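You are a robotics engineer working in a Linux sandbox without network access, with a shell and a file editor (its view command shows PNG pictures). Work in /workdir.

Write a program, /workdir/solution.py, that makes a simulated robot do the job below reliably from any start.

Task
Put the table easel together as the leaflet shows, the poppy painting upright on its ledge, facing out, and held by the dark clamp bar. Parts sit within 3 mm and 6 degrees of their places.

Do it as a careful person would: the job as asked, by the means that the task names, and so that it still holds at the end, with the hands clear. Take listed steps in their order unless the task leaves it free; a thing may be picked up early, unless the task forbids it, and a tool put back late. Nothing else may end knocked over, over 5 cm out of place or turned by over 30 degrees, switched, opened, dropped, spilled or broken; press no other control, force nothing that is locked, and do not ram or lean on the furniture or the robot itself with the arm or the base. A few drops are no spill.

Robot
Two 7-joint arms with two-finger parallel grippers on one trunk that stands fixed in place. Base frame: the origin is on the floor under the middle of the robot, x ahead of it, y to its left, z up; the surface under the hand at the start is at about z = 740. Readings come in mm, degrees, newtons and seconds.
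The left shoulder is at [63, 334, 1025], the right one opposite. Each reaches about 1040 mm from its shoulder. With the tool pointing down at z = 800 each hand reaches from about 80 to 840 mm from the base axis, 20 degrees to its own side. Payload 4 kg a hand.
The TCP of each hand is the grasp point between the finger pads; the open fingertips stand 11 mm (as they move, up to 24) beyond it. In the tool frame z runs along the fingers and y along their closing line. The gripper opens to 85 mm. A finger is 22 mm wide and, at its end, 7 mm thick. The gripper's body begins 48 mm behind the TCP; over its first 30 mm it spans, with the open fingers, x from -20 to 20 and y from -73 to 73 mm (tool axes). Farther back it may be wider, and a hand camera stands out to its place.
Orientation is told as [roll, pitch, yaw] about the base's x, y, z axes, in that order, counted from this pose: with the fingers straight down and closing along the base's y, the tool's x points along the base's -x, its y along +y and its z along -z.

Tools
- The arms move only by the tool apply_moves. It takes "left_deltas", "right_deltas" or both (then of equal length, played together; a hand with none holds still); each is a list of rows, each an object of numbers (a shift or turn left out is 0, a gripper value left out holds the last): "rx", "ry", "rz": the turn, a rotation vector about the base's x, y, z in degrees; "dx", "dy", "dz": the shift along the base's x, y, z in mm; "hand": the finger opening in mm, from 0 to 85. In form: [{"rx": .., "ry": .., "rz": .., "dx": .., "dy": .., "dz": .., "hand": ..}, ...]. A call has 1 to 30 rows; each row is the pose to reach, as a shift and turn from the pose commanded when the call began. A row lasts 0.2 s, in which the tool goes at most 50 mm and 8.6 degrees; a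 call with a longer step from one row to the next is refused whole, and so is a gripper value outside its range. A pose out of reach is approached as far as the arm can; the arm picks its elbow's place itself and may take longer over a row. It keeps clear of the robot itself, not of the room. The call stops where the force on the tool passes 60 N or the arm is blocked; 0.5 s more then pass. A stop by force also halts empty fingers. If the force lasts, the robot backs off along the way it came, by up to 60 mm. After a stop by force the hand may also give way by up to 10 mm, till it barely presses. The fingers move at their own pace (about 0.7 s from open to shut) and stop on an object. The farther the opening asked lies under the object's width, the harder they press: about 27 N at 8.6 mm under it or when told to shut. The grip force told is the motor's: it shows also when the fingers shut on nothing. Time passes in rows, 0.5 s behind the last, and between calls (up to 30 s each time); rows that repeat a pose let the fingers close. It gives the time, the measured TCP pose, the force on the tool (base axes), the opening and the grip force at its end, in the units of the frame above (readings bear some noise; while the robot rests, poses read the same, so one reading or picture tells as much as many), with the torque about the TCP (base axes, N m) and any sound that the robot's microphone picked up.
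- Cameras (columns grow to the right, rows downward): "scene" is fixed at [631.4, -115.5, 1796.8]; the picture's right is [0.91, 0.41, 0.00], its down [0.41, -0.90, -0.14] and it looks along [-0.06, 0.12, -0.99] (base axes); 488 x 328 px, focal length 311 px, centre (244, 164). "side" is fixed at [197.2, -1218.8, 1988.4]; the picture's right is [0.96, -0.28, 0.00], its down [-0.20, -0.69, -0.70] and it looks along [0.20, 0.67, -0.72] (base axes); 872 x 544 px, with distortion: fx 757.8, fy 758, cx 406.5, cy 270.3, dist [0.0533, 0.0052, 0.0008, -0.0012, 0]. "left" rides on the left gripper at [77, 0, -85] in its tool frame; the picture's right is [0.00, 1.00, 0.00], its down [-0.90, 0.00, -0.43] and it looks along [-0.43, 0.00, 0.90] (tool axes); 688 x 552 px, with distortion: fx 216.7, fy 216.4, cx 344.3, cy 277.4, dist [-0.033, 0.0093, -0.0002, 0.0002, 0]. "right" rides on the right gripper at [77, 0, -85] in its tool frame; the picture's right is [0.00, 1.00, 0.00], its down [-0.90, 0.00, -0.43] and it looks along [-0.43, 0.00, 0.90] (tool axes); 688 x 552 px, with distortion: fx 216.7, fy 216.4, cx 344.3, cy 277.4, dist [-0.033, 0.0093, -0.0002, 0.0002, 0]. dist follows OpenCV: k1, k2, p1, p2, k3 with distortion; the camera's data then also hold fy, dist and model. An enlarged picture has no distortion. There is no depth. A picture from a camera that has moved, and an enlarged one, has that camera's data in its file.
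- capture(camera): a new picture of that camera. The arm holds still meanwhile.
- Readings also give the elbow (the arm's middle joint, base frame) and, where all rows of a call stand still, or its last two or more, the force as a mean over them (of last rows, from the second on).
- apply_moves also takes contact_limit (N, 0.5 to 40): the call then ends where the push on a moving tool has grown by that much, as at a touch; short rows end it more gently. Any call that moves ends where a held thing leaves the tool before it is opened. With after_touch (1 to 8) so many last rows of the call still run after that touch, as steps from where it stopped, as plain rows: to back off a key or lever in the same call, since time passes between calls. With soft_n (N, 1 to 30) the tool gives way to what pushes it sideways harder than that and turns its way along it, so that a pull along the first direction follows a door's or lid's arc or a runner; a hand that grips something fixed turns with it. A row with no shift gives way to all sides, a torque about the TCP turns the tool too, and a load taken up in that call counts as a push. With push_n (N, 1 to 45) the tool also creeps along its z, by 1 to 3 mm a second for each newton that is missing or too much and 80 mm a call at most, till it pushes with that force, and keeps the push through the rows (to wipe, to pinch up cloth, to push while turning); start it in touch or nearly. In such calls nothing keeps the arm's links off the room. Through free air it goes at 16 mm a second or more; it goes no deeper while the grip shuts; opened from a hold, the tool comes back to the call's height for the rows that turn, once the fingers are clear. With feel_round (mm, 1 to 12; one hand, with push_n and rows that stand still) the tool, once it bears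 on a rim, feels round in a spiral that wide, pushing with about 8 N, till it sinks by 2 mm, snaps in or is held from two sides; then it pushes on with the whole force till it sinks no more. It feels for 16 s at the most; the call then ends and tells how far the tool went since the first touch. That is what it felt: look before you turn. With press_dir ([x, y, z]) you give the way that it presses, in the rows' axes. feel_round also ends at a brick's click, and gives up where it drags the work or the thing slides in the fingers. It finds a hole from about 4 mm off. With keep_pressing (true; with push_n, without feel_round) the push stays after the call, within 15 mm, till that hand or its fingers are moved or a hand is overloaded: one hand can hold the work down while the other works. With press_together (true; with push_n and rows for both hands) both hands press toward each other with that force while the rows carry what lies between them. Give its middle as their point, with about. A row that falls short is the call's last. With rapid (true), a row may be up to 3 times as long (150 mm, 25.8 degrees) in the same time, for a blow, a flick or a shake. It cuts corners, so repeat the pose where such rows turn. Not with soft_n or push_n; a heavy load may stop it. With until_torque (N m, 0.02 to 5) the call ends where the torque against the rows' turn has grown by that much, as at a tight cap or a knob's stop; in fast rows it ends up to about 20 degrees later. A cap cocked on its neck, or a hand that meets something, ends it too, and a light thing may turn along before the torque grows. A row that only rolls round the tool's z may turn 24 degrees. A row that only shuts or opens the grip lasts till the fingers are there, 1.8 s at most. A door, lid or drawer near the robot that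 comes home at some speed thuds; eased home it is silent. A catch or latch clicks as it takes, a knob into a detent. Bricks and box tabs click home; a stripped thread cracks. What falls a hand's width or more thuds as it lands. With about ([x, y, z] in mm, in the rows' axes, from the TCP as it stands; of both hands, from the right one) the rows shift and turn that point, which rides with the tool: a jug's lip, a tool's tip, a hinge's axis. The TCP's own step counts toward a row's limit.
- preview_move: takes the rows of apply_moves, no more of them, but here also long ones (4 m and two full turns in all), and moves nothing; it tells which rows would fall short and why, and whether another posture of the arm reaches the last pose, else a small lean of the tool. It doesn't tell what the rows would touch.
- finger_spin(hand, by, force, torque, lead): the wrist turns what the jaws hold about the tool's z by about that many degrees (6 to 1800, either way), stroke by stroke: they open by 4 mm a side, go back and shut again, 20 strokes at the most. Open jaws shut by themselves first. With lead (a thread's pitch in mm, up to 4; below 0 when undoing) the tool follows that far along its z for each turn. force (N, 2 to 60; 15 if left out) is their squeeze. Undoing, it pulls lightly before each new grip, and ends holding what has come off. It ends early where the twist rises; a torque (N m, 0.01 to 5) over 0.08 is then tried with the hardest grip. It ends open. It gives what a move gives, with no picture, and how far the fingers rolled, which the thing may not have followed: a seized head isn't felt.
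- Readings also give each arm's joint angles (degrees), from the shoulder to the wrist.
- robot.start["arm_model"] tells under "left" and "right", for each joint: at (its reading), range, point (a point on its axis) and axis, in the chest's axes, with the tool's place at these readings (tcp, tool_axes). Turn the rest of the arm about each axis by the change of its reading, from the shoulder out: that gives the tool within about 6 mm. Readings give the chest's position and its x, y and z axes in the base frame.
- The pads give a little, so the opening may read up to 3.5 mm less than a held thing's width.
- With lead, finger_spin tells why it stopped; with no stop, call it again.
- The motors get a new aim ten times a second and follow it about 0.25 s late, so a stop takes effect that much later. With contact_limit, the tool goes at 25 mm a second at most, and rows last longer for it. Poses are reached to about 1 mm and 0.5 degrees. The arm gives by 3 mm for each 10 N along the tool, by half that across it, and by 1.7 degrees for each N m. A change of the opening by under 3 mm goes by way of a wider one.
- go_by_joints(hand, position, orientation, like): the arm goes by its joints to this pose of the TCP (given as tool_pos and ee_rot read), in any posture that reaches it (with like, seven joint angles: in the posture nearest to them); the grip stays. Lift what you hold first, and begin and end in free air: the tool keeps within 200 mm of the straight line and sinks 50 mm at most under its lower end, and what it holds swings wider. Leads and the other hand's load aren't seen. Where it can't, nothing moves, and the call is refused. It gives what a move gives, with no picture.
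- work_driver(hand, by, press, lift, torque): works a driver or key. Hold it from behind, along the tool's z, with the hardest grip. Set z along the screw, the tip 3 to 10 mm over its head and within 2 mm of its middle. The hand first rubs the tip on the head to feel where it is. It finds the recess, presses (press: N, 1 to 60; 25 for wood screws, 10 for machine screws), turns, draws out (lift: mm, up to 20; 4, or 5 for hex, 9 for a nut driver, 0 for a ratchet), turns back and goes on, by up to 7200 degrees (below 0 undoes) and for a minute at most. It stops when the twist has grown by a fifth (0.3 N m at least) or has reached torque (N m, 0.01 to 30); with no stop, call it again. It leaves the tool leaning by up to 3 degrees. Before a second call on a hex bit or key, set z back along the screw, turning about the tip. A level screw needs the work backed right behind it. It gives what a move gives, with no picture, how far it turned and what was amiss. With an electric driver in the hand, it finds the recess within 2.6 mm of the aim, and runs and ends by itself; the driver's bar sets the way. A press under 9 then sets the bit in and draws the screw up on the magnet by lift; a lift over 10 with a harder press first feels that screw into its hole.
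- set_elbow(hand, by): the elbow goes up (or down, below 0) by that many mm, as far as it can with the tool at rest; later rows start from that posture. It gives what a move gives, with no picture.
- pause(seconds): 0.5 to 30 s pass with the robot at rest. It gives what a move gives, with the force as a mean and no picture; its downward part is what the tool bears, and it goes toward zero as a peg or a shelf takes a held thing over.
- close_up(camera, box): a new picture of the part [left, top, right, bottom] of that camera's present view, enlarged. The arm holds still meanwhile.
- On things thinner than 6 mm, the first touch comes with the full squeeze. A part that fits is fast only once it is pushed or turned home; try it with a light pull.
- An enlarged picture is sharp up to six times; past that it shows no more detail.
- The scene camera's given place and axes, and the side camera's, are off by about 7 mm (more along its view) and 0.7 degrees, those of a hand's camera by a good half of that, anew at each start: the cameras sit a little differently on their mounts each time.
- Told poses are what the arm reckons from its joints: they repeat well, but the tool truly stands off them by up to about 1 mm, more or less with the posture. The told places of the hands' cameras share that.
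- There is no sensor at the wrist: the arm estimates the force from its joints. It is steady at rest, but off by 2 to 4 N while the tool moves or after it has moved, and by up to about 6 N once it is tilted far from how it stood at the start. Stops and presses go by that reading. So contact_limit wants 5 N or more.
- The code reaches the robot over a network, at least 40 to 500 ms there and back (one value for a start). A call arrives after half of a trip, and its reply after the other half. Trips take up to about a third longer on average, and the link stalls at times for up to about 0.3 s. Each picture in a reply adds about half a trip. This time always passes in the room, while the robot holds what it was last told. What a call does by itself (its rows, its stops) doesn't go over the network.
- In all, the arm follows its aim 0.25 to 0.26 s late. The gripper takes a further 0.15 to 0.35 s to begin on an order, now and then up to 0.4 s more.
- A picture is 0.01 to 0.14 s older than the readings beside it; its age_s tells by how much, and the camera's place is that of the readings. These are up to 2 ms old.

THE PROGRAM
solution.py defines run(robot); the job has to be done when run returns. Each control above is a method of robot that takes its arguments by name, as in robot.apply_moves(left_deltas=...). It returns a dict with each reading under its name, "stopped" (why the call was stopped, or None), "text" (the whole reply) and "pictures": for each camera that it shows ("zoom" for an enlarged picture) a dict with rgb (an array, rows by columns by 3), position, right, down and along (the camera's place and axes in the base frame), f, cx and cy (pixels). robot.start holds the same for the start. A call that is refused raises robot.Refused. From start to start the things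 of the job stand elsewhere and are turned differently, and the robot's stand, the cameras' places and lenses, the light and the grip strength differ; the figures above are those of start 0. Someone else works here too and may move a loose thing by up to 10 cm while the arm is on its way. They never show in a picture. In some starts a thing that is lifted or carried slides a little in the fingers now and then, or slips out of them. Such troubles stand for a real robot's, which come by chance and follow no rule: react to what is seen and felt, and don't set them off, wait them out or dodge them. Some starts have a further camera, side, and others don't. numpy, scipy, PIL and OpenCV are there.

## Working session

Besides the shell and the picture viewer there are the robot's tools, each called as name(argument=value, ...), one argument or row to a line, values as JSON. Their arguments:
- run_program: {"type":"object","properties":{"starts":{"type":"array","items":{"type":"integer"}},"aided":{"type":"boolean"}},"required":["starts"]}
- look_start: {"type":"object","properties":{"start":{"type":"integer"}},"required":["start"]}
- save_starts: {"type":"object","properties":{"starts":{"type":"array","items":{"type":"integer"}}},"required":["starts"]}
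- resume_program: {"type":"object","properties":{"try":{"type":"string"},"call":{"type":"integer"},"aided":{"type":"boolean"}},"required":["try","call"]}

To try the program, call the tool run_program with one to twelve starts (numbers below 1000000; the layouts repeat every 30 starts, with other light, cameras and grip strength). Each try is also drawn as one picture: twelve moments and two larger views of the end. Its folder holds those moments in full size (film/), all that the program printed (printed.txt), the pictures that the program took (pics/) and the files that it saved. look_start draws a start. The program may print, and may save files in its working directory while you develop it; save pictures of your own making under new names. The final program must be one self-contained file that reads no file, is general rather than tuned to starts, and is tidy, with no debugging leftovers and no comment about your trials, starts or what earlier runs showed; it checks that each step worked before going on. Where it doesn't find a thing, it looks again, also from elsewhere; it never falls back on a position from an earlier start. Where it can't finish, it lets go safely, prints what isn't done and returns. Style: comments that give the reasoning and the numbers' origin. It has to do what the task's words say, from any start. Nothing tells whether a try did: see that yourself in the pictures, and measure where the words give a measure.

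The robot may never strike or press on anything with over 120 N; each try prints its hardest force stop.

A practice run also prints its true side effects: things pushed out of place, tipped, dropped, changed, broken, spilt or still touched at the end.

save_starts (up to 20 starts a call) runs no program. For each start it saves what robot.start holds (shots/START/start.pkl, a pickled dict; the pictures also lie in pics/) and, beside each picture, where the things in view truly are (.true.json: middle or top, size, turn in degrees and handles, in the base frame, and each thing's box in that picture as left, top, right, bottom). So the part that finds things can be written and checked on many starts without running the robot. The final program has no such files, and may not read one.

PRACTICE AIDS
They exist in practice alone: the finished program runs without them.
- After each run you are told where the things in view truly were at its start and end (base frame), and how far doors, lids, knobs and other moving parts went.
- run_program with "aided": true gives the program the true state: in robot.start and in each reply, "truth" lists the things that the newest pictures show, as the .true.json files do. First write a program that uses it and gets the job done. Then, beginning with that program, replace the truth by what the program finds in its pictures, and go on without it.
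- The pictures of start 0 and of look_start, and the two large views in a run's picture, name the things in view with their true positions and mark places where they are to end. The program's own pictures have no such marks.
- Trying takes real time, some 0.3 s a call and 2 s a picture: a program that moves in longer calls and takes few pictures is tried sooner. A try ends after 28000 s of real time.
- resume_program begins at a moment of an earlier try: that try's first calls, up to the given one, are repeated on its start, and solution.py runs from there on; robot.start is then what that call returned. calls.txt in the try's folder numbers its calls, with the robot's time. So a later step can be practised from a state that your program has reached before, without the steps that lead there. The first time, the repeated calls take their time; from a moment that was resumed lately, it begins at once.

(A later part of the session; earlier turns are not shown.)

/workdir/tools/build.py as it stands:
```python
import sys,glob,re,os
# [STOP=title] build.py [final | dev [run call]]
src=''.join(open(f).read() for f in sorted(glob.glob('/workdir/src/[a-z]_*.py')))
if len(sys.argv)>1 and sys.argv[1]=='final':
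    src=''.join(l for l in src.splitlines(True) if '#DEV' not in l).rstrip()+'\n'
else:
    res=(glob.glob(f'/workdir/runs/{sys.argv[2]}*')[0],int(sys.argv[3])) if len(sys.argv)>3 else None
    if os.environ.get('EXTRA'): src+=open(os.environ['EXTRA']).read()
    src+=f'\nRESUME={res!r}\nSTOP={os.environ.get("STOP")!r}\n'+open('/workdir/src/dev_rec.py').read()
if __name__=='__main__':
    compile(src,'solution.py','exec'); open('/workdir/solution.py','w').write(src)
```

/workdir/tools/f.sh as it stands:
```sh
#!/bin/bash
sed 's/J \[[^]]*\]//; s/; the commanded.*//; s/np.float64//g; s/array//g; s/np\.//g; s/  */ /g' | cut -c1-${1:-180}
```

```bash
cd /workdir && cat src/g_survey.py src/h_steps.py
```

```text
# ---------------------------------------------------------------------------
# Finding things
# ---------------------------------------------------------------------------

LEVEL = [0.1, 0.1]  # doubt in roll and pitch for what stands on the table
LARGE_SQUARE, SMALL_SQUARE = 240, 130  # mm from a searched square's middle to its sides

# The sides on which a part may rest, the usual one first.
ON_SIDE, ON_END = [turn(y=90), turn(y=-90)], [turn(x=-90), turn(x=90)]
STANCES = {BASE: [np.eye(4)], POST: [ON_END[0], ON_SIDE[0]], PEG: [np.eye(4), ON_END[0]],
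           LEDGE: [np.eye(4), *ON_SIDE, turn(x=180), *ON_END], CLAMP: [np.eye(4), *ON_SIDE, *ON_END],
           RAIL: [np.eye(4), ON_SIDE[0], ON_END[0]],
           PAINTING: [np.eye(4), ON_SIDE[0], turn(y=65), turn(x=20) @ ON_SIDE[0], turn(y=30), ON_END[0]]}


def doubt(T, shift_mm, tilt, yaw):
    """Deviations in a part's own axes, from those about the level and the upright axes."""
    return np.r_[[shift_mm] * 3, np.where(np.abs(T[2, :3]) > 0.7, yaw, tilt)]


class Survey(Bench):
    def spot_base(self, views, area):
        """Roughly, with the cameras as told. Gives whether the base is in the views."""
        sightings = [fit([view], [Guess(BASE, T, [15, 15, 8, *LEVEL, 5], BASE.middle)], [], 8)[0]
                     for view in views for T in likely_poses([view], BASE, np.eye(4), area, [], 4)]
        best = best_of(seen for seen in sightings if seen.support > SEEN and seen.samples > 150)
        log('base', [(round(float(s.support), 2), int(s.samples)) for s in sightings], best and best.pose[:3, 3])  #DEV
        if best:
            self.base.pose = facing_robot(best.pose)
        return best is not None

    def find_base(self, views):
        """In the views at hand, else from other places high above the table."""
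        area = apply(shift(z=self.board.pose[2, 3]), box(200, 800, -300, 300, 0, 0))
        if self.spot_base(views, area):
            return
        for x, hand in itertools.product((450, 600), self.hands):
            self.park(self.other(hand))
            self.face(hand, np.array([x, 0, area[0, 2]]), [(90 * hand.side, 75)], 450)
            if self.spot_base([self.view(hand, area)], area):
                return
        raise Impasse("the easel's base isn't to be seen")

    def calibrate(self, hand, earlier):
        """Views of the base with the hand turned and leaning in different ways tell how its camera sits.

        Gives those views, or none if they don't agree, as when the base was moved meanwhile.
        """
        self.park(self.other(hand))
        views, outer = [], 90 * hand.side
        for azimuth, elevation, roll in ((outer, 40, 0), (180, 50, 180), (-outer, 50, 180), (0, 85, 0)):
            middle = apply(self.base.pose, BASE.middle)
            if self.face(hand, middle, [(azimuth, elevation), (azimuth, min(90, elevation + 15))], 270, [roll]):
                views.append(self.view(hand, apply(self.base.pose, BASE.corners), 50))
        for reach, seen in ((16, views), (4, earlier + views)):
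            guesses = [Guess(BASE, self.base.pose, [10, 10, 10, *LEVEL, 3], BASE.middle)]
            self.base.pose = fit(seen, guesses, [], reach, {view.hand: None for view in seen})[0].pose
        guesses = [Guess(BASE, self.base.pose, [0.1] * 6, BASE.middle)]
        DEV.show('calib')  #DEV
        supports = [fit([view], guesses, [], 1)[0].support for view in earlier + views]
        log('calib', hand.name, gap(MOUNT, hand.mount), self.base.pose[:3, 3], np.array(supports))  #DEV
        return views if len(views) > 2 and min(supports) > SEEN else []

    def look_down(self, spot, half, sights):
        """Two views from above of the square that reaches half mm around a spot of the board, and its corners."""
        hand = self.hands[int(spot[1] > 0)]
        hand = self.other(hand) if hand.load else hand
        self.park(self.other(hand))
        middle = self.board.pose @ shift(*spot)
        views = []
        for azimuth, elevation in sights:
            self.face(hand, middle[:3, 3], [(azimuth, elevation), (azimuth, elevation + 8)], 400, [90, -90])
            views.append(self.view(hand, apply(middle, box(-half, half, -0.8 * half, 0.8 * half, 0, 0))))
        return views, apply(middle, box(-half, half, -half, half, 0, 0))

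    def align_board(self, views):
        guess = Guess(BOARD, self.board.pose, [15, 15, 0.01, 0.01, 0.01, 3], BOARD.middle)
        seen = fit(views, [guess], self.things([self.board]), 16)[0]
        log('board', seen.pose[:3, 3], round(seen.support, 2), seen.samples)  #DEV
        if seen.support > SEEN:
            self.board.pose = seen.pose

    def review(self, views, parts):
        """Brings the loose parts in the views up to date. Gives whether one isn't borne out, and so is missing."""
        for part in parts:
            if not part.fitted and all(hand.load is not part for hand in self.hands):
                guess = Guess(part.shape, part.pose, doubt(part.pose, 1, 1, 2), part.shape.middle)
                seen = locate(views, guess, self.things([part]))
                DEV.compare(part, seen, 'review')  #DEV
                if seen.samples > 100:
                    part.pose = seen.pose if seen.support > SEEN else None
        self.settle()
        return any(part.pose is None for part in parts)

    def sightings(self, part, stance, views, area):
        """Where the views show the part resting on that side. Among so many poses, chance ones reach 0.8."""
        known, centre = self.things([part]), shift(*part.shape.middle)
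        for T in likely_poses(views, part.shape, stance, area, known, 4):
            part.pose = T
            self.settle()  # what is fitted on the base hides some of it
            guess, others = Guess(part.shape, T, doubt(T, 8, 10, 6), part.shape.middle), self.things([part])
            seen = fit(views, [guess], others, 8)[0]
            if seen.support > 0.55:
                seen = locate(views, guess._replace(pose=seen.pose, doubt=guess.doubt / 2), others)
            # It has to rest on something without reaching into it, and be neither its twin nor its printed likeness.
            room = min(clearance(part.shape, seen.pose, *thing) for thing in known + [(TABLE, self.board.pose)])
            twin = any(shape is part.shape and apart(P @ centre, seen.pose @ centre)[0] < 10 for shape, P in known)
            middle = apply(inv(self.board.pose) @ seen.pose, part.shape.middle)
            printed = middle[2] > 25 and LEAFLET.distance(middle[None])[0] < 0
            log('   cand', part.name, apply(seen.pose, part.shape.middle), round(seen.support, 2), seen.samples, round(room, 1))  #DEV
            if seen.support > 0.8 and seen.samples > 100 and abs(room) < 4 and not twin and not printed:
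                yield seen

    def search(self, part, looks):
        """Looks for the part on one side after another. Each of two views leads in turn: in one it may be hidden."""
        best = None
        for stance, order in itertools.product(STANCES[part.shape], (1, -1)):
            for views, area in looks:
                best = best_of([best, *self.sightings(part, stance, views[::order], area)])
            if best and best.support > 0.87:
                break
        part.pose = best and best.pose
        self.settle()
        DEV.compare(part, best, 'found')  #DEV

    def missing(self, half):
        """The parts to look for in squares of that size: a peg shows well enough only in the small ones."""
        return [part for part in self.parts
                if part.pose is None and not part.fitted and (part.shape is PEG) == (half == SMALL_SQUARE)]

    def look_over(self, spots, half, sights):
        looks = [self.look_down(spot, half, sights) for spot in spots]
        views = [view for pair, _ in looks for view in pair]
        known = [part for part in self.parts[1:] if part.pose is not None]
        self.align_board(views)
        for part in self.missing(half):  # first, as it may cover a known one
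            self.search(part, looks)
        if self.review(views, known):
            for part in self.missing(half):
                self.search(part, looks)
        DEV.scene(views, self)  #DEV

    def find_missing(self, near=None, sights=((180, 78), (0, 78))):
        """Looks over stretch after stretch, first around the point given, until all parts are known."""
        rounds = [([(-20, -220), (-20, 220)], LARGE_SQUARE), ([(-100, 0)], SMALL_SQUARE),
                  ([(0, -400), (0, 0), (0, 400)], LARGE_SQUARE)]
        grid = [(x, y) for x in (-100, 100) for y in (-300, -100, 100, 300)]
        if near is not None:
            near = apply(inv(self.board.pose), near)[:2]
            rounds = [([near], LARGE_SQUARE), ([near], SMALL_SQUARE)] + rounds
            grid.sort(key=lambda spot: np.linalg.norm(spot - near))
        for k, (spots, half) in enumerate(rounds + [([spot], SMALL_SQUARE) for spot in grid]):
            if k == 0 or self.missing(half):
                self.look_over(spots, half, sights)
        # Of two like parts, the left one goes to the left.
        for left, right in (self.posts, self.pegs):
            if not left.fitted and all(hand.load is None for hand in self.hands) and right.pose is not None:
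                if left.pose is None or left.pose[1, 3] < right.pose[1, 3]:
                    left.pose, right.pose = right.pose, left.pose

    def survey(self):
        blockers = [(hand.shape, hand.at) for hand in self.hands]
        self.find_base([View(hand.lens, hand, blockers) for hand in self.hands])
        self.board.pose = self.base.pose  # the base is set out in the board's middle
        for _ in range(3):
            views = self.calibrate(self.hands[0], [])
            if views and self.calibrate(self.hands[1], views):
                break
            for hand in self.hands:
                hand.mount = MOUNT
            self.find_base([])
        else:
            raise Impasse("the views of the base don't agree")
        self.board.pose = levelled(self.board.pose, self.base.pose[2, 3])
        self.find_missing()


# ---------------------------------------------------------------------------
# The leaflet's steps: where each part belongs, and how it may be held on the way there
# ---------------------------------------------------------------------------

SOCKET_Z, FOOT_Z = 38.0, 4.0  # the mouth and the floor of the base's sockets
TIP_Z, SHOULDER_Z = 258.0, 240.0  # on a post
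HALF_TURNS = [np.eye(4), turn(z=180), turn(x=180), turn(y=180)]


def pinch(x, y, z, side, tilt, width):
    """A grasp: the tool closing along a part's x, with the middle of its fingertips' end at x, y, z.

    It leans out to one side by tilt, with the camera on that side.
    """
    return shift(x, y, z) @ turn(x=-side * tilt) @ turn(z=-90 * side) @ DOWN @ shift(z=-fingertip(width))


def width_in(shape, grasp):
    return round(np.ptp(shape.corners @ grasp[:3, 1]))


def upper_axis(P):
    """Which of a part's own axes points up."""
    return max((way * axis for axis in (X, Y, Z) for way in (1, -1)), key=lambda axis: P[2, :3] @ axis)


def passing_grasps(shape, up, new_up):
    """Grasps, from a part's middle outward, that come from above both now and with new_up pointing up.

    To tip it over, the hand leans half-way toward that side.
    """
    level = [way * axis for axis in (X, Y, Z) for way in (1, -1) if not axis @ up]
    leans = [(along, 0) for along in level] if new_up @ up else [(new_up, tilt) for tilt in (45, 35, 55)]
    outs = sorted(itertools.product(range(-3, 105, 7), repeat=2), key=sum)
    for out, (along, tilt), camera in itertools.product(outs, leans, (1, -1)):
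        axes, closing = np.array([up, along]), camera * np.cross(along, up)
        half, width = np.ptp(shape.corners @ axes.T, axis=0) / 2, round(np.ptp(shape.corners @ closing))
        lean = np.array([np.cos(np.radians(tilt)), np.sin(np.radians(tilt))])
        if width < 70 and (out <= np.maximum(-3, half - 10)).all():
            tip = shape.middle + np.maximum(out, 11 * lean[::-1] + 2 - half) @ axes  # its corners 2 mm off the board
            grasp = pose(np.c_[np.cross(lean @ axes, closing), closing, -lean @ axes], tip) @ shift(z=-fingertip(width))
            if clearance(hand_shape(width + 8), grasp, shape, np.eye(4), 5) > 3 and (half - out).min() < 30:
                yield grasp


class Step:
    way = np.array([0.0, 0.0, -1.0])  # in which the part goes in, in the easel's axes
    side = None  # of the hand that has to do it, if only one can
    push = 8.0  # N, to bring it home
    hover = 30.0  # mm before its mouth, where it is first looked at
    # Where to try if it catches (mm, across its way): steps of a little less than the tightest joint's play.
    asides = 0.45 * np.array([(0, 0), (0, 0), (0, 0), (0, 1), (0, -1), (1, 0), (-1, 0),
                              (1, 1), (-1, -1), (1, -1), (-1, 1)])
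    # Each kind of step also tells its depth (mm from the mouth to the seat), its marks (points of the part
    # by which its place is judged) and its sights (from where the other hand watches, best first: so far
    # round to its own side, and so high, in degrees).

    def __init__(self, bench, part, carriers):
        self.bench, self.part, self.carriers = bench, part, carriers
        self.title = part.name

    @property
    def rims(self):
        """How far short of its seat the part meets edges on which it may catch."""
        return [self.depth]

    def lying(self):
        return self.part.pose

    def alike(self):
        """The poses that the part can't be told from."""
        return [self.part.pose]

    def next_up(self):
        """The part's axes that it should be tipped up to; none if it rests on a side from which it can be taken.

        The fingers can't span its length, so from any other side it goes by way of standing on end.
        """
        if any(P[2, 2] > 0.7 for P in self.alike()):
            return []
        return [Z] if upper_axis(self.part.pose) @ Y else [Y, -Y]

    def direction(self):
        return self.bench.base.pose[:3, :3] @ self.way

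    def short_of_seat(self, mm):
        return shift(*(-mm * self.direction())) @ self.seat()

    def lead_in(self):
        """The last poses of the carry."""
        return [self.short_of_seat(self.depth + self.hover)]

    def to_go(self):
        return gap(self.part.pose, self.seat())[:3] @ self.direction()

    def off(self, mm):
        """Distance and angle of the part from the pose so far short of its seat."""
        T = self.short_of_seat(mm)
        misses = apply(self.part.pose, self.marks) - apply(T, self.marks)
        return np.linalg.norm(misses, axis=1).max(), apart(T, self.part.pose)[1]

    def known(self):
        return all(each.pose is not None for each in [self.part, *self.carriers])

    def engaged(self):
        """Whether the part is so far in that it stays there by itself."""
        if not self.known():
            return False
        dist, angle = self.off(self.to_go())
        return self.to_go() < self.rims[-1] - 4 and dist < 10 and angle < 15

    def seated(self):
        """Sideways its joint holds it truer than a picture can tell, so the depth decides. The task allows 3 mm."""
        misses = apply(self.part.pose, self.marks) - apply(self.seat(), self.marks)
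        return self.engaged() and np.abs(misses @ self.direction()).max() < 2.2


class PostStep(Step):
    depth, push = SOCKET_Z - FOOT_Z, 6.0
    marks = [(0, 0, 0), (0, 0, HOLE_Z)]
    sights = [(20, 30), (40, 40), (40, 55)]

    def __init__(self, bench, part, side):
        super().__init__(bench, part, [bench.base])
        self.side, self.title = side, ("right post", "left post")[side > 0]

    def seat(self):
        return self.bench.base.pose @ shift(0, self.side * POST_Y, FOOT_Z)

    def mouths(self):
        return apply(self.seat(), [(0, 0, self.depth)])

    def alike(self):
        return [self.part.pose @ S for S in HALF_TURNS[:2]]

    def next_up(self):
        return []

    def grasps(self, side):
        """Lists of grasps; a later list is for when no grasp of an earlier one will do."""
        # Held at a slant, a lying post comes upright by half a turn of the wrist. The fingertips reach far
        # beyond its middle where battens lift it. Lying on a narrow side, it is taken the other way across.
        for yaw, width, beyond in ((90 - 90 * side, 20, 12), (90 - 90 * side, 20, 5), (-90, 14, 15), (-90, 14, 8)):
            yield [turn(z=yaw) @ pinch(0, 11 * np.cos(np.radians(tilt)) - beyond, z, 1, tilt, width)
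                   for z in (82, 100, 120) for tilt in (50, 45, 55, 40, 60)]


class PegStep(Step):
    depth, push, hover = 18.0, 4.0, 14.0
    marks = [(0, 0, 0)]
    sights = [(10, 25), (25, 30), (40, 45)]
    asides = 2.5 * Step.asides  # its round tip finds the hole from 1.5 mm off
    lean = 25.0  # the peg is round: turned about its axis, the hand leans past the post

    def __init__(self, bench, part, post, side):
        super().__init__(bench, part, [post, bench.base])
        self.side, self.title = side, ("right peg", "left peg")[side > 0]
        self.way = np.array([0.0, -side, 0.0])

    @property
    def rims(self):
        return [self.depth - 5]  # a tip that catches is 2 mm in, and the post gives by 3 mm

    def seat(self):
        return self.carriers[0].pose @ shift(0, 7 * self.side, HOLE_Z) @ turn(z=90 - 90 * self.side)

    def mouths(self):
        return apply(self.seat(), [(0, 0, 0)])

    def lying(self):
        # The highlight on its brass pin blurs its tilt and height: it lies level, or stands on its head.
        P = self.part.pose
        stance, height = (turn(x=-90), 18) if self.next_up() else (np.eye(4), 7)
        lowest = self.bench.floor(P[:3, 3]) + height
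        return levelled(P, P[2, 3] if P[2, 3] > lowest + 4 else lowest) @ stance

    def alike(self):
        return [self.lying() @ turn(y=way * self.lean) for way in (1, -1)]

    def next_up(self):
        return [X, -X, Z, -Z] if upper_axis(self.part.pose) @ Y else []

    def grasps(self, side):
        for way in (-side, side):  # to the front if it can: behind, the camera comes close to the painting
            yield [turn(y=way * self.lean) @ pinch(0, 12.3, -1.0, 1, 13, 14)]


class BarStep(Step):
    """A bar that goes over both posts, down to a height above their feet."""

    marks = [(0, -POST_Y, 0), (0, POST_Y, 0)]
    sights = [(10, 20), (25, 20), (45, 20), (65, 15), (80, 20), (40, 40)]

    def __init__(self, bench, part, height):
        super().__init__(bench, part, bench.posts)
        self.height, self.depth = height, TIP_Z - height

    @property
    def rims(self):
        return [height - self.height for height in (TIP_Z, SHOULDER_Z) if height > self.height]

    def short_of_seat(self, mm):
        left, right = (post.pose @ shift(z=self.height + mm) for post in self.carriers)
        up = self.bench.base.pose[:3, 2]
        back = unit(np.cross(left[:3, 3] - right[:3, 3], up))
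        return pose(np.c_[back, np.cross(up, back), up], (left + right)[:3, 3] / 2)

    def seat(self):
        return self.short_of_seat(0)

    def mouths(self):
        return np.array([apply(post.pose, (0, 0, TIP_Z)) for post in self.carriers])

    def alike(self):
        return [self.part.pose @ S for S in HALF_TURNS[:4 if self.part.shape is RAIL else 1]]

    def grasps(self, side):
        x, width = self.part.shape.middle[0], np.ptp(self.part.shape.corners[:, 0])
        if self.part.shape is LEDGE:
            # Low between the posts there is no room for the camera: the hand leans in from outside.
            for z in (4, 8):
                yield [pinch(x, side * y, z, side, tilt, width) for y, tilt in ((72, 30), (60, 30), (82, 25), (92, 20))]
        else:
            # High over a distant easel the arm only reaches with the hand leaning to its own side.
            for z in (2, 5, 8):
                yield [pinch(x, way * y, z + 11 * np.sin(np.radians(tilt)), way, tilt, width)
                       for way, y, tilt in ((side, 0, 0), (-side, 0, 0), (side, 10, 12), (side, 20, 22),
                                            (side, 30, 0), (side, -25, 0), (side, -25, 12))]


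class PaintingStep(Step):
    depth, push = 10.0, 4.0  # from the top of the ledge's lip
    marks = [(0, 0, 0), (0, 0, 120)]
    sights = [(65, 35), (45, 45), (80, 45)]

    def __init__(self, bench, part):
        super().__init__(bench, part, [bench.ledge, *bench.posts])

    def seat(self):
        # Its foot just behind the lip and its top just before the posts: only so can the clamp's tab pass it.
        foot = apply(self.bench.ledge.pose, (-36.5, 0, 15))
        top = np.mean([apply(post.pose, (-15.7, 0, 201)) for post in self.bench.posts], 0)
        upright = levelled(shift(*foot) @ pose(self.bench.ledge.pose[:3, :3]), foot[2])
        back, _, up = apply(inv(upright), top)
        return upright @ turn(y=np.degrees(np.arctan2(back, up)))

    def seated(self):
        return self.off(0)[0] < 2.8  # nothing holds it sideways

    def lead_in(self):
        over = self.short_of_seat(self.depth + self.hover)
        return [shift(*-60 * self.bench.base.pose[:3, 0]) @ over, over]

    def mouths(self):
        return apply(self.seat(), [(0, -90, 10), (0, 90, 10)])

    def grasps(self, side):
        yield [pinch(0, 0, 98, way, tilt, 10) for way, tilt in ((side, 0), (-side, 0), (side, 15))]

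    def edge_grasps(self):
        """Grasps 15 mm over its top or a side edge, for when it has fallen flat; they miss the ledge and the posts."""
        grasps = [pinch(0, y, 105, 1, 0, 10) for y in (0, 35, -35, 82, -82)]
        grasps += [pinch(0, 75 * side, z, side, 90, 10) for z in (60, 80, 40, 100, 112) for side in (1, -1)]
        return [grasp @ roll for grasp in grasps for roll in HALF_TURNS[:2]]


def leaflet_steps(bench):
    sides = (1, -1)
    on_pegs = HOLE_Z + 7  # the pegs' heads are 14 mm thick
    on_painting = on_pegs + 14 + 118  # the groove's floor, and the leaning painting
    return ([PostStep(bench, post, side) for post, side in zip(bench.posts, sides)]
            + [PegStep(bench, peg, post, side) for peg, post, side in zip(bench.pegs, bench.posts, sides)]
            + [BarStep(bench, bench.ledge, on_pegs), PaintingStep(bench, bench.painting),
               BarStep(bench, bench.clamp, on_painting), BarStep(bench, bench.rail, SHOULDER_Z)])
```

```bash
cd /workdir && cat src/dev_rec.py; python3 tools/build.py dev && echo built
```

```text
import pickle, time, os, sys, traceback
np.set_printoptions(precision=2, suppress=True, linewidth=220)
class DEV:
    draw = None
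    last = None
    @staticmethod
    def fitted(views, guesses, others, sightings, H):
        DEV.last = (views, guesses, others, sightings, H, [v.camera for v in views], [v.jitter for v in views])
    @staticmethod
    def show(tag):
        if DEV.draw: DEV.draw(tag)
    @staticmethod
    def compare(part, seen=None, tag=''):
        if part.pose is None: print(tag, part.name, 'NOT FOUND'); return
        T = seen.pose if seen else part.pose
        c = apply(T, part.shape.middle)
        cands = [t for t in (DEV.rec.truth or []) if t['name'].endswith(part.name)]
        t = min(cands, key=lambda t: np.linalg.norm(c - t['centre']), default=None)
        print(tag, part.name, c, rotvec(T[:3, :3]), seen and (round(float(seen.support), 2), int(seen.samples)), 'err', t and c - t['centre'])
    @staticmethod
    def scene(views, bench):
        if DEV.draw:
            DEV.last = (views, [Guess(s, T, 0, 0) for s, T in bench.things()], [], [Sighting(T, 0, 0) for s, T in bench.things()], None, [v.camera for v in views], None)
            DEV.draw('scene')
def log(*a, **k): print(*a, **k)
class Rec:
    def __init__(s, robot, old=None):
        s.robot = robot; s.Refused = robot.Refused; s.old = old
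        s.start = old['calls'][0][2] if old else robot.start
        s.n = 0; s.states = {}; s.state = old['state'] if old else None; s.h = 'left'
        if RESUME and not old:
            s.state = pickle.load(open(RESUME[0] + '/states.pkl', 'rb'))[RESUME[1]]
            s.start = {**s.state['start'], **{k: v for k, v in s.start.items() if k not in ('pictures', 'arm_model')}}
        if s.state: s.n = s.state['n']; s.states[s.n] = s.state
        s.calls = [('start', {}, s.start)]; s.truth = s.start.get('truth')
        DEV.rec = s
    def __getattr__(s, name):
        def call(**kw):
            if s.old:
                if len(s.calls) >= len(s.old['calls']): raise SystemExit('log ends')
                n0, kw0, r = s.old['calls'][len(s.calls)]
                if n0 != name: raise SystemExit(f'replay differs at {s.n+1}: {n0} / {name}')
            else:
                try: r = getattr(s.robot, name)(**kw)
                except s.Refused as e: r = str(e)
            s.calls.append((name, kw, r))
            if isinstance(r, str): print('   REFUSED', name, r); raise s.Refused(r)
            s.n += 1
            s.truth = r.get('truth') or s.truth
            if 'fall short' in r.get('text', '') and name == 'preview_move': print('   PREVIEW', r['text'][:200])
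            if 'clock' in r:
                h = kw.get('hand') or ('left' if 'left_deltas' in kw else 'right' if 'right_deltas' in kw else s.h); s.h = h
                extra = [l for l in r['text'].split('\n') if not l.startswith(('left_', 'right_', 'chest', 'clock', 'left joints', 'right joints'))]
                print(f'   #{s.n} t={r["clock"]} {h[0]}', name[:5], r[h+'_tool_pos'], r[h+'_ee_rot'], 'F', r[h+'_contact_force'], 'o', r[h+'_opening'], r[h+'_gripper_force'], 'J', [int(a) for a in r[h+'_joint angles']], {k: v for k, v in kw.items() if k in ('contact_limit', 'push_n', 'soft_n')} or '', *extra)
            return r
        return call
def _checkpoint(w):
    start = {**DEV.rec.start, **w.hands[0].readings, 'pictures': {k: DEV.rec.start['pictures'][k] for k in ('left', 'right')}}
    DEV.rec.states[DEV.rec.n] = dict(n=DEV.rec.n, start=start, parts=[(None if p.pose is None else p.pose.copy(), p.place) for p in w.parts],
        hands=[(h.mount, h.aim, h.load and w.parts.index(h.load), h.hold) for h in w.hands])
    print('CHECKPOINT', DEV.rec.n, 'cpu', round(time.process_time()))
_survey, _put_in = Work.survey, Work.put_in
def _dev_survey(w):
    st = DEV.rec.state
    if not st:
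        _survey(w); _checkpoint(w); return
    for p, (T, f) in zip(w.parts, st['parts']): p.pose, p.place = T, (f if np.ndim(f) else inv(st["parts"][1][0]) @ T if f else None)
    for h, (m, a, l, hold) in zip(w.hands, st['hands']): h.mount, h.aim, h.load, h.hold = m, a, l and w.parts[l], hold
def _dev_put_in(w, step, **k):
    _put_in(w, step, **k); _checkpoint(w)
    if STOP and step.title.startswith(STOP): raise SystemExit
Work.survey, Work.put_in = _dev_survey, _dev_put_in
_run = run
def run(robot):
    offline = 'offline' in vars(type(robot))
    rec = Rec(robot, robot.offline if offline else None)
    t0 = time.time()
    real = sys.stdout
    if not offline: sys.stdout = open('dev.txt', 'w')
    try: _run(rec)
    except SystemExit as e: print(e)
    except Exception: traceback.print_exc(file=sys.stdout)
    finally:
        print('cpu', round(time.process_time()), 'real', round(time.time() - t0))
        if not offline:
            for name, data in (('log.pkl', dict(calls=rec.calls, state=rec.state)), ('states.pkl', rec.states)):
                with open(name, 'wb') as f: pickle.dump(data, f)
            sys.stdout.close(); sys.stdout = real
            print(''.join(l for l in open('dev.txt') if l.startswith(('The ', 'cpu', 'Not', 'Trace')))[-500:])
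built
```

run_program(
  starts=[23,24,25,26,27,28,29,16,17,18],
  aided=true,
)

```text
start 23: the program ran to its end; ended at 959 s after 435 calls; force stops 0; side effects: none; picture: runs/034_start23/film.png
truly, at the start (base frame, mm): easel post middle [420.0, 369.0, 763.0], turned 86.0 degrees; easel peg middle [415.0, 166.0, 755.0], turned -164.0 degrees; easel post middle [420.0, -139.0, 763.0], turned 94.0 degrees; easel peg middle [415.0, 64.0, 755.0], turned -164.0 degrees; easel ledge middle [492.0, 370.0, 770.0], turned -90.0 degrees; poppy painting middle [565.0, -125.0, 808.0], turned -90.0 degrees; dark clamp bar middle [638.0, 450.0, 763.0], turned 133.0 degrees; easel top rail middle [352.0, -151.0, 747.0], turned 87.0 degrees; easel base middle [525.0, 115.0, 767.0], turned -90.0 degrees; table easel drawing board middle [520.0, 115.0, 751.0], turned -90.0 degrees
truly, at the end (base frame, mm): easel post middle [524.0, 174.0, 881.0], turned 90.0 degrees; easel peg middle [525.0, 183.0, 813.0], turned 166.0 degrees; easel post middle [524.0, 54.0, 881.0], turned 90.0 degrees; easel peg middle [525.0, 45.0, 813.0], turned 13.0 degrees; easel ledge middle [509.0, 115.0, 833.0], turned -90.0 degrees; poppy painting middle [498.0, 114.0, 893.0], turned -90.0 degrees; dark clamp bar middle [517.0, 114.0, 960.0], turned -90.0 degrees; easel top rail middle [522.0, 114.0, 999.0], turned 90.0 degrees; easel base middle [525.0, 114.0, 767.0], turned -90.0 degrees
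The top rail: there is no way to take it.
The top rail: the fingers met something on their way.
The top rail: the fingers met something on their way.
The top rail: there is no way to take it.
The top rail: there is no way to take it.
The top rail: there is no way to take it.
The top rail: it had to be set down otherwise first.
The easel is together and has been checked.
cpu 172 real 1654

start 24: the program ran to its end; ended at 773 s after 385 calls; force stops 0; side effects: none; picture: runs/034_start24/film.png
truly, at the start (base frame, mm): easel post middle [470.0, 169.0, 763.0], turned 83.0 degrees; easel peg middle [465.0, -34.0, 755.0], turned -164.0 degrees; easel post middle [470.0, -339.0, 763.0], turned 96.0 degrees; easel peg middle [465.0, -136.0, 755.0], turned -164.0 degrees; easel ledge middle [542.0, 170.0, 770.0], turned -90.0 degrees; poppy painting middle [615.0, -325.0, 808.0], turned -90.0 degrees; dark clamp bar middle [688.0, 193.0, 759.0], turned 176.0 degrees; easel top rail middle [653.0, -300.0, 755.0], turned 95.0 degrees; easel base middle [575.0, -85.0, 767.0], turned -90.0 degrees; table easel drawing board middle [570.0, -85.0, 751.0], turned -90.0 degrees
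truly, at the end (base frame, mm): easel post middle [576.0, -25.0, 881.0], turned 90.0 degrees; easel peg middle [577.0, -16.0, 813.0], turned 167.0 degrees; easel post middle [575.0, -145.0, 881.0], turned 90.0 degrees; easel peg middle [576.0, -154.0, 813.0], turned 14.0 degrees; easel ledge middle [560.0, -85.0, 834.0], turned -90.0 degrees; poppy painting middle [550.0, -84.0, 893.0], turned -90.0 degrees; dark clamp bar middle [568.0, -85.0, 960.0], turned -90.0 degrees; easel top rail middle [574.0, -85.0, 999.0], turned 89.0 degrees
The right peg: it no longer lies where it was seen.
The top rail: the fingers met something on their way.
The easel is together and has been checked.
cpu 188 real 1475

start 25: the program ran to its end; ended at 658 s after 355 calls; force stops 0; side effects: none; picture: runs/034_start25/film.png
truly, at the start (base frame, mm): easel post middle [320.0, 319.0, 763.0], turned 87.0 degrees; easel peg middle [315.0, 116.0, 755.0], turned -164.0 degrees; easel post middle [320.0, -189.0, 763.0], turned 92.0 degrees; easel peg middle [315.0, 14.0, 755.0], turned -164.0 degrees; easel ledge middle [392.0, 320.0, 770.0], turned -90.0 degrees; poppy painting middle [465.0, -175.0, 808.0], turned -90.0 degrees; dark clamp bar middle [525.0, 305.0, 761.0], turned 121.0 degrees; easel top rail middle [414.0, -223.0, 759.0], turned -87.0 degrees; easel base middle [425.0, 65.0, 767.0], turned -90.0 degrees; table easel drawing board middle [420.0, 65.0, 751.0], turned -90.0 degrees; table easel leaflet middle [735.0, 108.0, 873.0], turned -84.0 degrees
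truly, at the end (base frame, mm): easel post middle [422.0, 125.0, 881.0], turned 90.0 degrees; easel peg middle [424.0, 134.0, 813.0], turned 167.0 degrees; easel post middle [423.0, 5.0, 881.0], turned 90.0 degrees; easel peg middle [424.0, -3.0, 813.0], turned 15.0 degrees; easel ledge middle [408.0, 66.0, 834.0], turned -90.0 degrees; poppy painting middle [397.0, 66.0, 893.0], turned -90.0 degrees; dark clamp bar middle [415.0, 65.0, 960.0], turned -90.0 degrees; easel top rail middle [421.0, 65.0, 999.0], turned -90.0 degrees
The easel is together and has been checked.
cpu 135 real 1282

start 26: the program ran to its end; ended at 74 s after 41 calls; force stops 0; side effects: none; picture: runs/034_start26/film.png
truly, at the start (base frame, mm): easel post middle [470.0, 319.0, 763.0], turned 85.0 degrees; easel peg middle [465.0, 116.0, 755.0], turned -164.0 degrees; easel post middle [470.0, -189.0, 763.0], turned 94.0 degrees; easel peg middle [465.0, 14.0, 755.0], turned -164.0 degrees; easel ledge middle [550.0, 354.0, 770.0], turned 91.0 degrees; poppy painting middle [615.0, -175.0, 808.0], turned -90.0 degrees; dark clamp bar middle [638.0, 293.0, 763.0], turned 92.0 degrees; easel top rail middle [696.0, -224.0, 755.0], turned 48.0 degrees; easel base middle [575.0, 65.0, 767.0], turned -90.0 degrees; table easel drawing board middle [570.0, 65.0, 751.0], turned -90.0 degrees
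truly, at the end (base frame, mm): easel post middle [470.0, 319.0, 763.0], turned 85.0 degrees; easel peg middle [465.0, 116.0, 755.0], turned -164.0 degrees; easel post middle [470.0, -189.0, 763.0], turned 94.0 degrees; easel peg middle [465.0, 14.0, 755.0], turned -164.0 degrees; easel ledge middle [550.0, 354.0, 770.0], turned 91.0 degrees; poppy painting middle [615.0, -175.0, 808.0], turned -90.0 degrees; dark clamp bar middle [638.0, 293.0, 763.0], turned 92.0 degrees; easel top rail middle [696.0, -224.0, 755.0], turned 48.0 degrees
Not done: left post, right post, left peg, right peg, ledge, painting, clamp bar, top rail (the views of the base don't agree).
cpu 20 real 111

start 27: the program ran to its end; ended at 925 s after 476 calls; force stops 0; side effects: none; picture: runs/034_start27/film.png
truly, at the start (base frame, mm): easel post middle [470.0, 219.0, 763.0], turned 87.0 degrees; easel peg middle [465.0, 16.0, 755.0], turned -164.0 degrees; easel post middle [470.0, -289.0, 763.0], turned 92.0 degrees; easel peg middle [465.0, -86.0, 755.0], turned -164.0 degrees; easel ledge middle [542.0, 220.0, 770.0], turned -90.0 degrees; poppy painting middle [615.0, -275.0, 808.0], turned -90.0 degrees; dark clamp bar middle [685.0, 255.0, 759.0], turned -168.0 degrees; easel top rail middle [532.0, -382.0, 760.0], turned -90.0 degrees; easel base middle [575.0, -35.0, 767.0], turned -90.0 degrees; table easel drawing board middle [570.0, -35.0, 751.0], turned -90.0 degrees
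truly, at the end (base frame, mm): easel post middle [574.0, 25.0, 881.0], turned 90.0 degrees; easel peg middle [575.0, 35.0, 813.0], turned 164.0 degrees; easel post middle [575.0, -95.0, 881.0], turned 90.0 degrees; easel peg middle [576.0, -105.0, 813.0], turned 15.0 degrees; easel ledge middle [559.0, -35.0, 833.0], turned -90.0 degrees; poppy painting middle [549.0, -35.0, 893.0], turned -90.0 degrees; dark clamp bar middle [567.0, -35.0, 960.0], turned -90.0 degrees; easel top rail middle [573.0, -35.0, 999.0], turned 90.0 degrees
The ledge: it slipped out of the fingers.
The clamp bar: it catches on an edge.
The clamp bar: there is no way to its place.
The clamp bar: there is no way to set it down.
The top rail: it slipped out of the fingers.
The top rail: it slipped out of the fingers.
The easel is together and has been checked.
cpu 188 real 1747

start 28: the program ran to its end; ended at 671 s after 348 calls; force stops 0; side effects: none; picture: runs/034_start28/film.png
truly, at the start (base frame, mm): easel post middle [370.0, 269.0, 763.0], turned 94.0 degrees; easel peg middle [365.0, 66.0, 755.0], turned -164.0 degrees; easel post middle [370.0, -239.0, 763.0], turned 87.0 degrees; easel peg middle [365.0, -36.0, 755.0], turned -164.0 degrees; easel ledge middle [442.0, 270.0, 770.0], turned -90.0 degrees; poppy painting middle [515.0, -225.0, 808.0], turned -90.0 degrees; dark clamp bar middle [532.0, 270.0, 763.0], turned -90.0 degrees; easel top rail middle [308.0, -21.0, 752.0], turned 83.0 degrees; easel base middle [475.0, 15.0, 767.0], turned -90.0 degrees; table easel drawing board middle [470.0, 15.0, 751.0], turned -90.0 degrees; table easel leaflet middle [744.0, 66.0, 873.0], turned -90.0 degrees
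truly, at the end (base frame, mm): easel post middle [474.0, 77.0, 881.0], turned 90.0 degrees; easel peg middle [476.0, 85.0, 813.0], turned 166.0 degrees; easel post middle [475.0, -44.0, 881.0], turned 90.0 degrees; easel peg middle [476.0, -52.0, 813.0], turned 13.0 degrees; easel ledge middle [460.0, 17.0, 834.0], turned -90.0 degrees; poppy painting middle [449.0, 17.0, 893.0], turned -90.0 degrees; dark clamp bar middle [467.0, 17.0, 960.0], turned -90.0 degrees; easel top rail middle [473.0, 17.0, 999.0], turned -90.0 degrees
The easel is together and has been checked.
cpu 144 real 1311

start 29: the program ran to its end; ended at 722 s after 353 calls; force stops 0; side effects: none; picture: runs/034_start29/film.png
truly, at the start (base frame, mm): easel post middle [370.0, 269.0, 763.0], turned 85.0 degrees; easel peg middle [365.0, 66.0, 755.0], turned -164.0 degrees; easel post middle [370.0, -239.0, 763.0], turned 94.0 degrees; easel peg middle [365.0, -36.0, 755.0], turned -164.0 degrees; easel ledge middle [455.0, 338.0, 770.0], turned 88.0 degrees; poppy painting middle [515.0, -225.0, 808.0], turned -90.0 degrees; dark clamp bar middle [591.0, 233.0, 759.0], turned 95.0 degrees; easel top rail middle [430.0, -235.0, 763.0], turned -90.0 degrees; easel base middle [475.0, 15.0, 767.0], turned -90.0 degrees; table easel drawing board middle [470.0, 15.0, 751.0], turned -90.0 degrees
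truly, at the end (base frame, mm): easel post middle [474.0, 76.0, 881.0], turned 89.0 degrees; easel peg middle [475.0, 84.0, 813.0], turned 165.0 degrees; easel post middle [473.0, -44.0, 881.0], turned 90.0 degrees; easel peg middle [474.0, -54.0, 813.0], turned 13.0 degrees; easel ledge middle [459.0, 16.0, 833.0], turned -91.0 degrees; poppy painting middle [448.0, 16.0, 893.0], turned -90.0 degrees; dark clamp bar middle [467.0, 16.0, 960.0], turned -90.0 degrees; easel top rail middle [472.0, 16.0, 999.0], turned -90.0 degrees
The easel is together and has been checked.
cpu 134 real 1357

start 16: the program ran to its end; ended at 843 s after 417 calls; force stops 0; side effects: none; picture: runs/034_start16/film.png
truly, at the start (base frame, mm): easel post middle [320.0, 319.0, 763.0], turned 81.0 degrees; easel peg middle [315.0, 116.0, 755.0], turned -164.0 degrees; easel post middle [320.0, -189.0, 763.0], turned 98.0 degrees; easel peg middle [315.0, 14.0, 755.0], turned -164.0 degrees; easel ledge middle [392.0, 320.0, 770.0], turned -90.0 degrees; poppy painting middle [465.0, -175.0, 808.0], turned -90.0 degrees; dark clamp bar middle [560.0, 355.0, 760.0], turned 166.0 degrees; easel top rail middle [512.0, -183.0, 755.0], turned -98.0 degrees; easel base middle [425.0, 65.0, 767.0], turned -90.0 degrees; table easel drawing board middle [420.0, 65.0, 751.0], turned -90.0 degrees; table easel leaflet middle [743.0, 73.0, 873.0], turned -89.0 degrees
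truly, at the end (base frame, mm): easel post middle [424.0, 125.0, 881.0], turned 90.0 degrees; easel peg middle [425.0, 133.0, 813.0], turned 167.0 degrees; easel post middle [424.0, 5.0, 881.0], turned 90.0 degrees; easel peg middle [425.0, -4.0, 813.0], turned 13.0 degrees; easel ledge middle [409.0, 65.0, 834.0], turned -90.0 degrees; poppy painting middle [398.0, 66.0, 893.0], turned -90.0 degrees; dark clamp bar middle [417.0, 65.0, 960.0], turned -90.0 degrees; easel top rail middle [422.0, 64.0, 999.0], turned 90.0 degrees
The painting: it slipped out of the fingers.
The painting: there is no way to its place.
The painting: it slipped out of the fingers.
The easel is together and has been checked.
cpu 184 real 1629

start 17: the program ran to its end; ended at 724 s after 368 calls; force stops 0; side effects: none; picture: runs/034_start17/film.png
truly, at the start (base frame, mm): easel post middle [470.0, 269.0, 763.0], turned 86.0 degrees; easel peg middle [465.0, 66.0, 755.0], turned -164.0 degrees; easel post middle [470.0, -239.0, 763.0], turned 93.0 degrees; easel peg middle [465.0, -36.0, 755.0], turned -164.0 degrees; easel ledge middle [542.0, 270.0, 770.0], turned -90.0 degrees; poppy painting middle [615.0, -225.0, 808.0], turned -90.0 degrees; dark clamp bar middle [698.0, 306.0, 759.0], turned -158.0 degrees; easel top rail middle [533.0, -282.0, 762.0], turned 105.0 degrees; easel base middle [575.0, 15.0, 767.0], turned -90.0 degrees; table easel drawing board middle [570.0, 15.0, 751.0], turned -90.0 degrees; table easel leaflet middle [865.0, -60.0, 873.0], turned -82.0 degrees
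truly, at the end (base frame, mm): easel post middle [575.0, 74.0, 881.0], turned 89.0 degrees; easel peg middle [576.0, 83.0, 813.0], turned 165.0 degrees; easel post middle [573.0, -46.0, 881.0], turned 89.0 degrees; easel peg middle [574.0, -55.0, 813.0], turned 13.0 degrees; easel ledge middle [559.0, 14.0, 834.0], turned -91.0 degrees; poppy painting middle [548.0, 14.0, 893.0], turned -91.0 degrees; dark clamp bar middle [567.0, 14.0, 960.0], turned -91.0 degrees; easel top rail middle [572.0, 14.0, 999.0], turned 89.0 degrees
The easel is together and has been checked.
cpu 146 real 1415

start 18: the program ran to its end; ended at 452 s after 248 calls; force stops 0; side effects: none; picture: runs/034_start18/film.png
truly, at the start (base frame, mm): easel post middle [370.0, 319.0, 763.0], turned 88.0 degrees; easel peg middle [365.0, 116.0, 755.0], turned -164.0 degrees; easel post middle [370.0, -189.0, 763.0], turned 92.0 degrees; easel peg middle [365.0, 14.0, 755.0], turned -164.0 degrees; easel ledge middle [442.0, 320.0, 770.0], turned -90.0 degrees; poppy painting middle [515.0, -175.0, 808.0], turned -90.0 degrees; dark clamp bar middle [563.0, 371.0, 763.0], turned 67.0 degrees; easel top rail middle [478.0, -157.0, 755.0], turned 93.0 degrees; easel base middle [475.0, 65.0, 767.0], turned -90.0 degrees; table easel drawing board middle [470.0, 65.0, 751.0], turned -90.0 degrees
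truly, at the end (base frame, mm): easel post middle [475.0, 124.0, 881.0], turned 90.0 degrees; easel peg middle [475.0, 131.0, 814.0], turned 173.0 degrees; easel post middle [475.0, 4.0, 881.0], turned 90.0 degrees; easel peg middle [492.0, -69.0, 755.0], turned -91.0 degrees; easel ledge middle [442.0, 320.0, 770.0], turned -90.0 degrees; poppy painting middle [515.0, -175.0, 808.0], turned -90.0 degrees; dark clamp bar middle [563.0, 371.0, 763.0], turned 67.0 degrees; easel top rail middle [478.0, -157.0, 755.0], turned 93.0 degrees
ht peg: there is no way to take it.
The right peg: there is no way to take it.
The right peg: there is no way to take it.
The right peg: there is no way to take it.
The right peg: there is no way to take it.
The right peg: there is no way to take it.
The right peg: there is no way to take it.
The right peg: there is no way to take it.
The right peg: there is no way to take it.
Not done: right peg, ledge, painting, clamp bar, top rail (10 tries at the right peg came to nothing).
cpu 167 real 998
```

```bash
cd /workdir && cat runs/034_start26/dev.txt | tools/f.sh 200 | head -60
```

```text
base [(0.97, 392), (0.97, 392), (0.39, 393), (0.46, 417), (0.85, 537), (0.85, 537), (0.41, 538), (0.41, 538)] [573.83 72.12 757.99]
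 #2 t=9.2 l apply [444.8, 402.9, 1097.9] [-0.2, 0.2, -44.9] F [0.0, -0.1, -0.4] o 85.3 0.0 
 #4 t=16.0 r apply [537.6, -23.9, 957.4] [-25.7, -20.8, 143.8] F [-1.0, -1.5, 0.9] o 85.3 0.0 
 #5 t=18.6 r apply [573.3, -21.2, 935.1] [0.1, -40.1, 90.1] F [-1.4, -1.6, 1.0] o 85.3 0.1 
 #8 t=23.2 r apply [406.6, 71.5, 919.7] [0.1, 15.0, 180.0] F [1.3, 0.4, 2.1] o 85.3 0.1 
 #11 t=25.9 r apply [520.1, 71.4, 960.8] [0.1, 0.2, -179.9] F [0.2, -1.5, 2.5] o 85.3 0.0 
calib right [-2.27 -9.4 5.95 -0.27 0.29 0.26] [577.93 68.28 753. ] [0.4 0.99 1. ]
base [] None
 #14 t=29.6 r apply [372.9, -116.7, 1107.9] [0.1, 0.2, -179.9] F [-0.3, -0.3, 0.8] o 85.3 0.0 
base [(0.89, 542), (0.9, 542), (0.34, 423), (0.34, 423)] [578.7 61.04 759. ]
 #17 t=37.0 r apply [578.7, -32.7, 935.7] [0.3, -39.9, 89.8] F [0.1, -0.5, 0.8] o 85.3 0.0 
 #20 t=41.7 r apply [412.1, 61.4, 921.4] [0.0, 15.0, 179.9] F [1.0, -0.2, 1.1] o 85.3 0.1 
 #23 t=44.3 r apply [524.9, 60.4, 962.2] [-0.1, 0.3, -179.9] F [0.9, -1.3, 2.7] o 85.3 0.1 
calib right [-2.57 -8.5 4.23 -0.23 0.47 0.75] [577.97 67.55 755.24] [0.47 0.99 0.99]
base [] None
 #26 t=48.1 r apply [372.8, -116.9, 1107.8] [0.0, -0.1, -180.0] F [1.5, 1.2, 1.4] o 85.3 0.0 
base [(0.89, 542), (0.89, 542), (0.38, 422), (0.4, 542)] [578.62 61.24 758.84]
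 #29 t=55.6 r apply [578.5, -32.1, 935.9] [0.3, -39.8, 89.9] F [-0.3, -0.7, 1.0] o 85.3 0.0 
 #32 t=60.2 r apply [412.1, 61.5, 920.7] [0.3, 15.1, -179.9] F [1.5, 0.5, 0.6] o 85.3 0.0 
 #35 t=62.9 r apply [524.7, 61.0, 961.5] [0.0, 0.1, -179.9] F [0.4, -1.0, 1.8] o 85.3 0.0 
calib right [-3.16 -7.96 5.1 -0.01 0.64 0.45] [578.09 68.13 754.16] [0.5 1. 0.99]
base [] None
 #38 t=66.6 r apply [372.7, -117.0, 1107.6] [0.0, 0.1, -179.9] F [0.1, 0.8, 0.7] o 85.3 0.1 
base [(0.92, 542), (0.92, 542), (0.4, 542), (0.3, 425)] [578.5 61.01 758.56]
Not done: left post, right post, left peg, right peg, ledge, painting, clamp bar, top rail (the views of the base don't agree).
 #41 t=73.5 r apply [443.1, -404.2, 1098.1] [0.1, 0.0, 135.0] F [-1.3, -0.9, 1.2] o 85.3 0.1 
cpu 20 real 111
```

```bash
cd /workdir && grep -v "^   #" runs/034_start18/dev.txt | tools/f.sh 170 | sed -n '/CHECKPOINT/,$p' | grep -v "moved\|cand\|  rel\|review" | head -90
```

```text
CHECKPOINT 50 cpu 99
grasp left post 5 10 1
pick post [369.99 319.42 764.68] [ -0.2 127.22 127.16] (1.0, 168) err [-0.01 0.42 1.68]
 rel [-0.72 2.13 64.24 2.82 -0.02 0.57]
 rel [-0.09 -0.39 39.66 -0.77 -0.66 0.86]
 peck 0 [0. 0. 0.] [ 0.48 -0.21 -3.54 -0.36 -0.05 0.17]
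 rel [ 0.2 0.19 0.75 -0.02 0.12 1.06]
INSPECT left post 81 (([0.13, 0.51, 0.86, 0.27, 0.01, 1.3 ]), True_)
CHECKPOINT 81 cpu 107
grasp right post 5 10 5
pick post [ 369.69 -189.48 764.74] [ 0.02 -127.43 127.12] (1.0, 188) err [-0.31 -0.48 1.74]
 rel [-0.58 0.38 63.89 -0.07 0.05 -0.53]
 rel [-0.42 -0.69 40.02 0.03 -0.26 -0.14]
 peck 0 [0. 0. 0.] [ 0.51 0.39 -4.28 0.03 -0.26 -0.14]
 rel [-0.21 -0.72 0.78 -0.89 0.61 -0.36]
INSPECT right post 113 (([-0.05, -0.33, 0.67, -0.14, 0.13, 0.1 ]), True_)
CHECKPOINT 113 cpu 113
posture change left 6.4930671184469055 [ 45.92 25.56 87.21 88.81 -25.52 89.88 -48.93]
grasp left peg 1 2 0
pick peg [364.15 115.48 755.09] [-0.48 25. -0.37] (0.99, 93) err [-0.85 -0.52 0.09]
 rel [ 0.51 32.34 1.39 0.17 -0.49 -0.62]
 rel [-0.32 24.83 0.48 -0.47 0.22 0.14]
 peck 0 [0. 0. 0.] [ 0.16 -4.53 -0.43 -0.09 -0.1 0.21]
 rel [ 0.09 -0.17 0.12 -0.31 -0.21 0.25]
INSPECT left peg 153 (([ 0.13, 0.33, -0.04, -2.65, 0.14, -0.38]), True_)
CHECKPOINT 153 cpu 117
grasp right peg 1 2 0
pick peg [363.85 14.39 755.48] [ 38.93 -0.72 175.71] (1.0, 93) err [-1.15 0.39 0.48]
The right peg: it slipped out of the fingers.
INSPECT right peg 184 False
CHECK [('left post', True_, True, 0.1, 0.1), ('right post', True_, True, 0.3, 0.3), ('left peg', True_, True, 0.4, 0.5)]
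board [468.2 64.61 748.69] 0.95 547
board [468.52 64.23 748.69] 0.99 174
found peg [490.94 -70.43 752.91] [ 3.83 -2.03 88.82] (0.93, 180) err [-1.06 -1.43 -2.09]
The right peg: there is no way to take it.
board [468.67 65.03 748.69] 0.93 625
The right peg: there is no way to take it.
board [468.5 64.85 748.69] 0.96 622
The right peg: there is no way to take it.
board [468.24 64.61 748.69] 0.92 625
The right peg: there is no way to take it.
board [468.4 64.64 748.69] 0.93 600
The right peg: there is no way to take it.
board [468.47 64.65 748.69] 0.94 624
The right peg: there is no way to take it.
board [468.9 64.95 748.69] 0.96 623
The right peg: there is no way to take it.
board [468.27 64.57 748.7 ] 0.94 617
The right peg: there is no way to take it.
board [468.55 64.67 748.7 ] 0.93 623
The right peg: there is no way to take it.
Not done: right peg, ledge, painting, clamp bar, top rail (10 tries at the right peg came to nothing).
cpu 167 real 998
```

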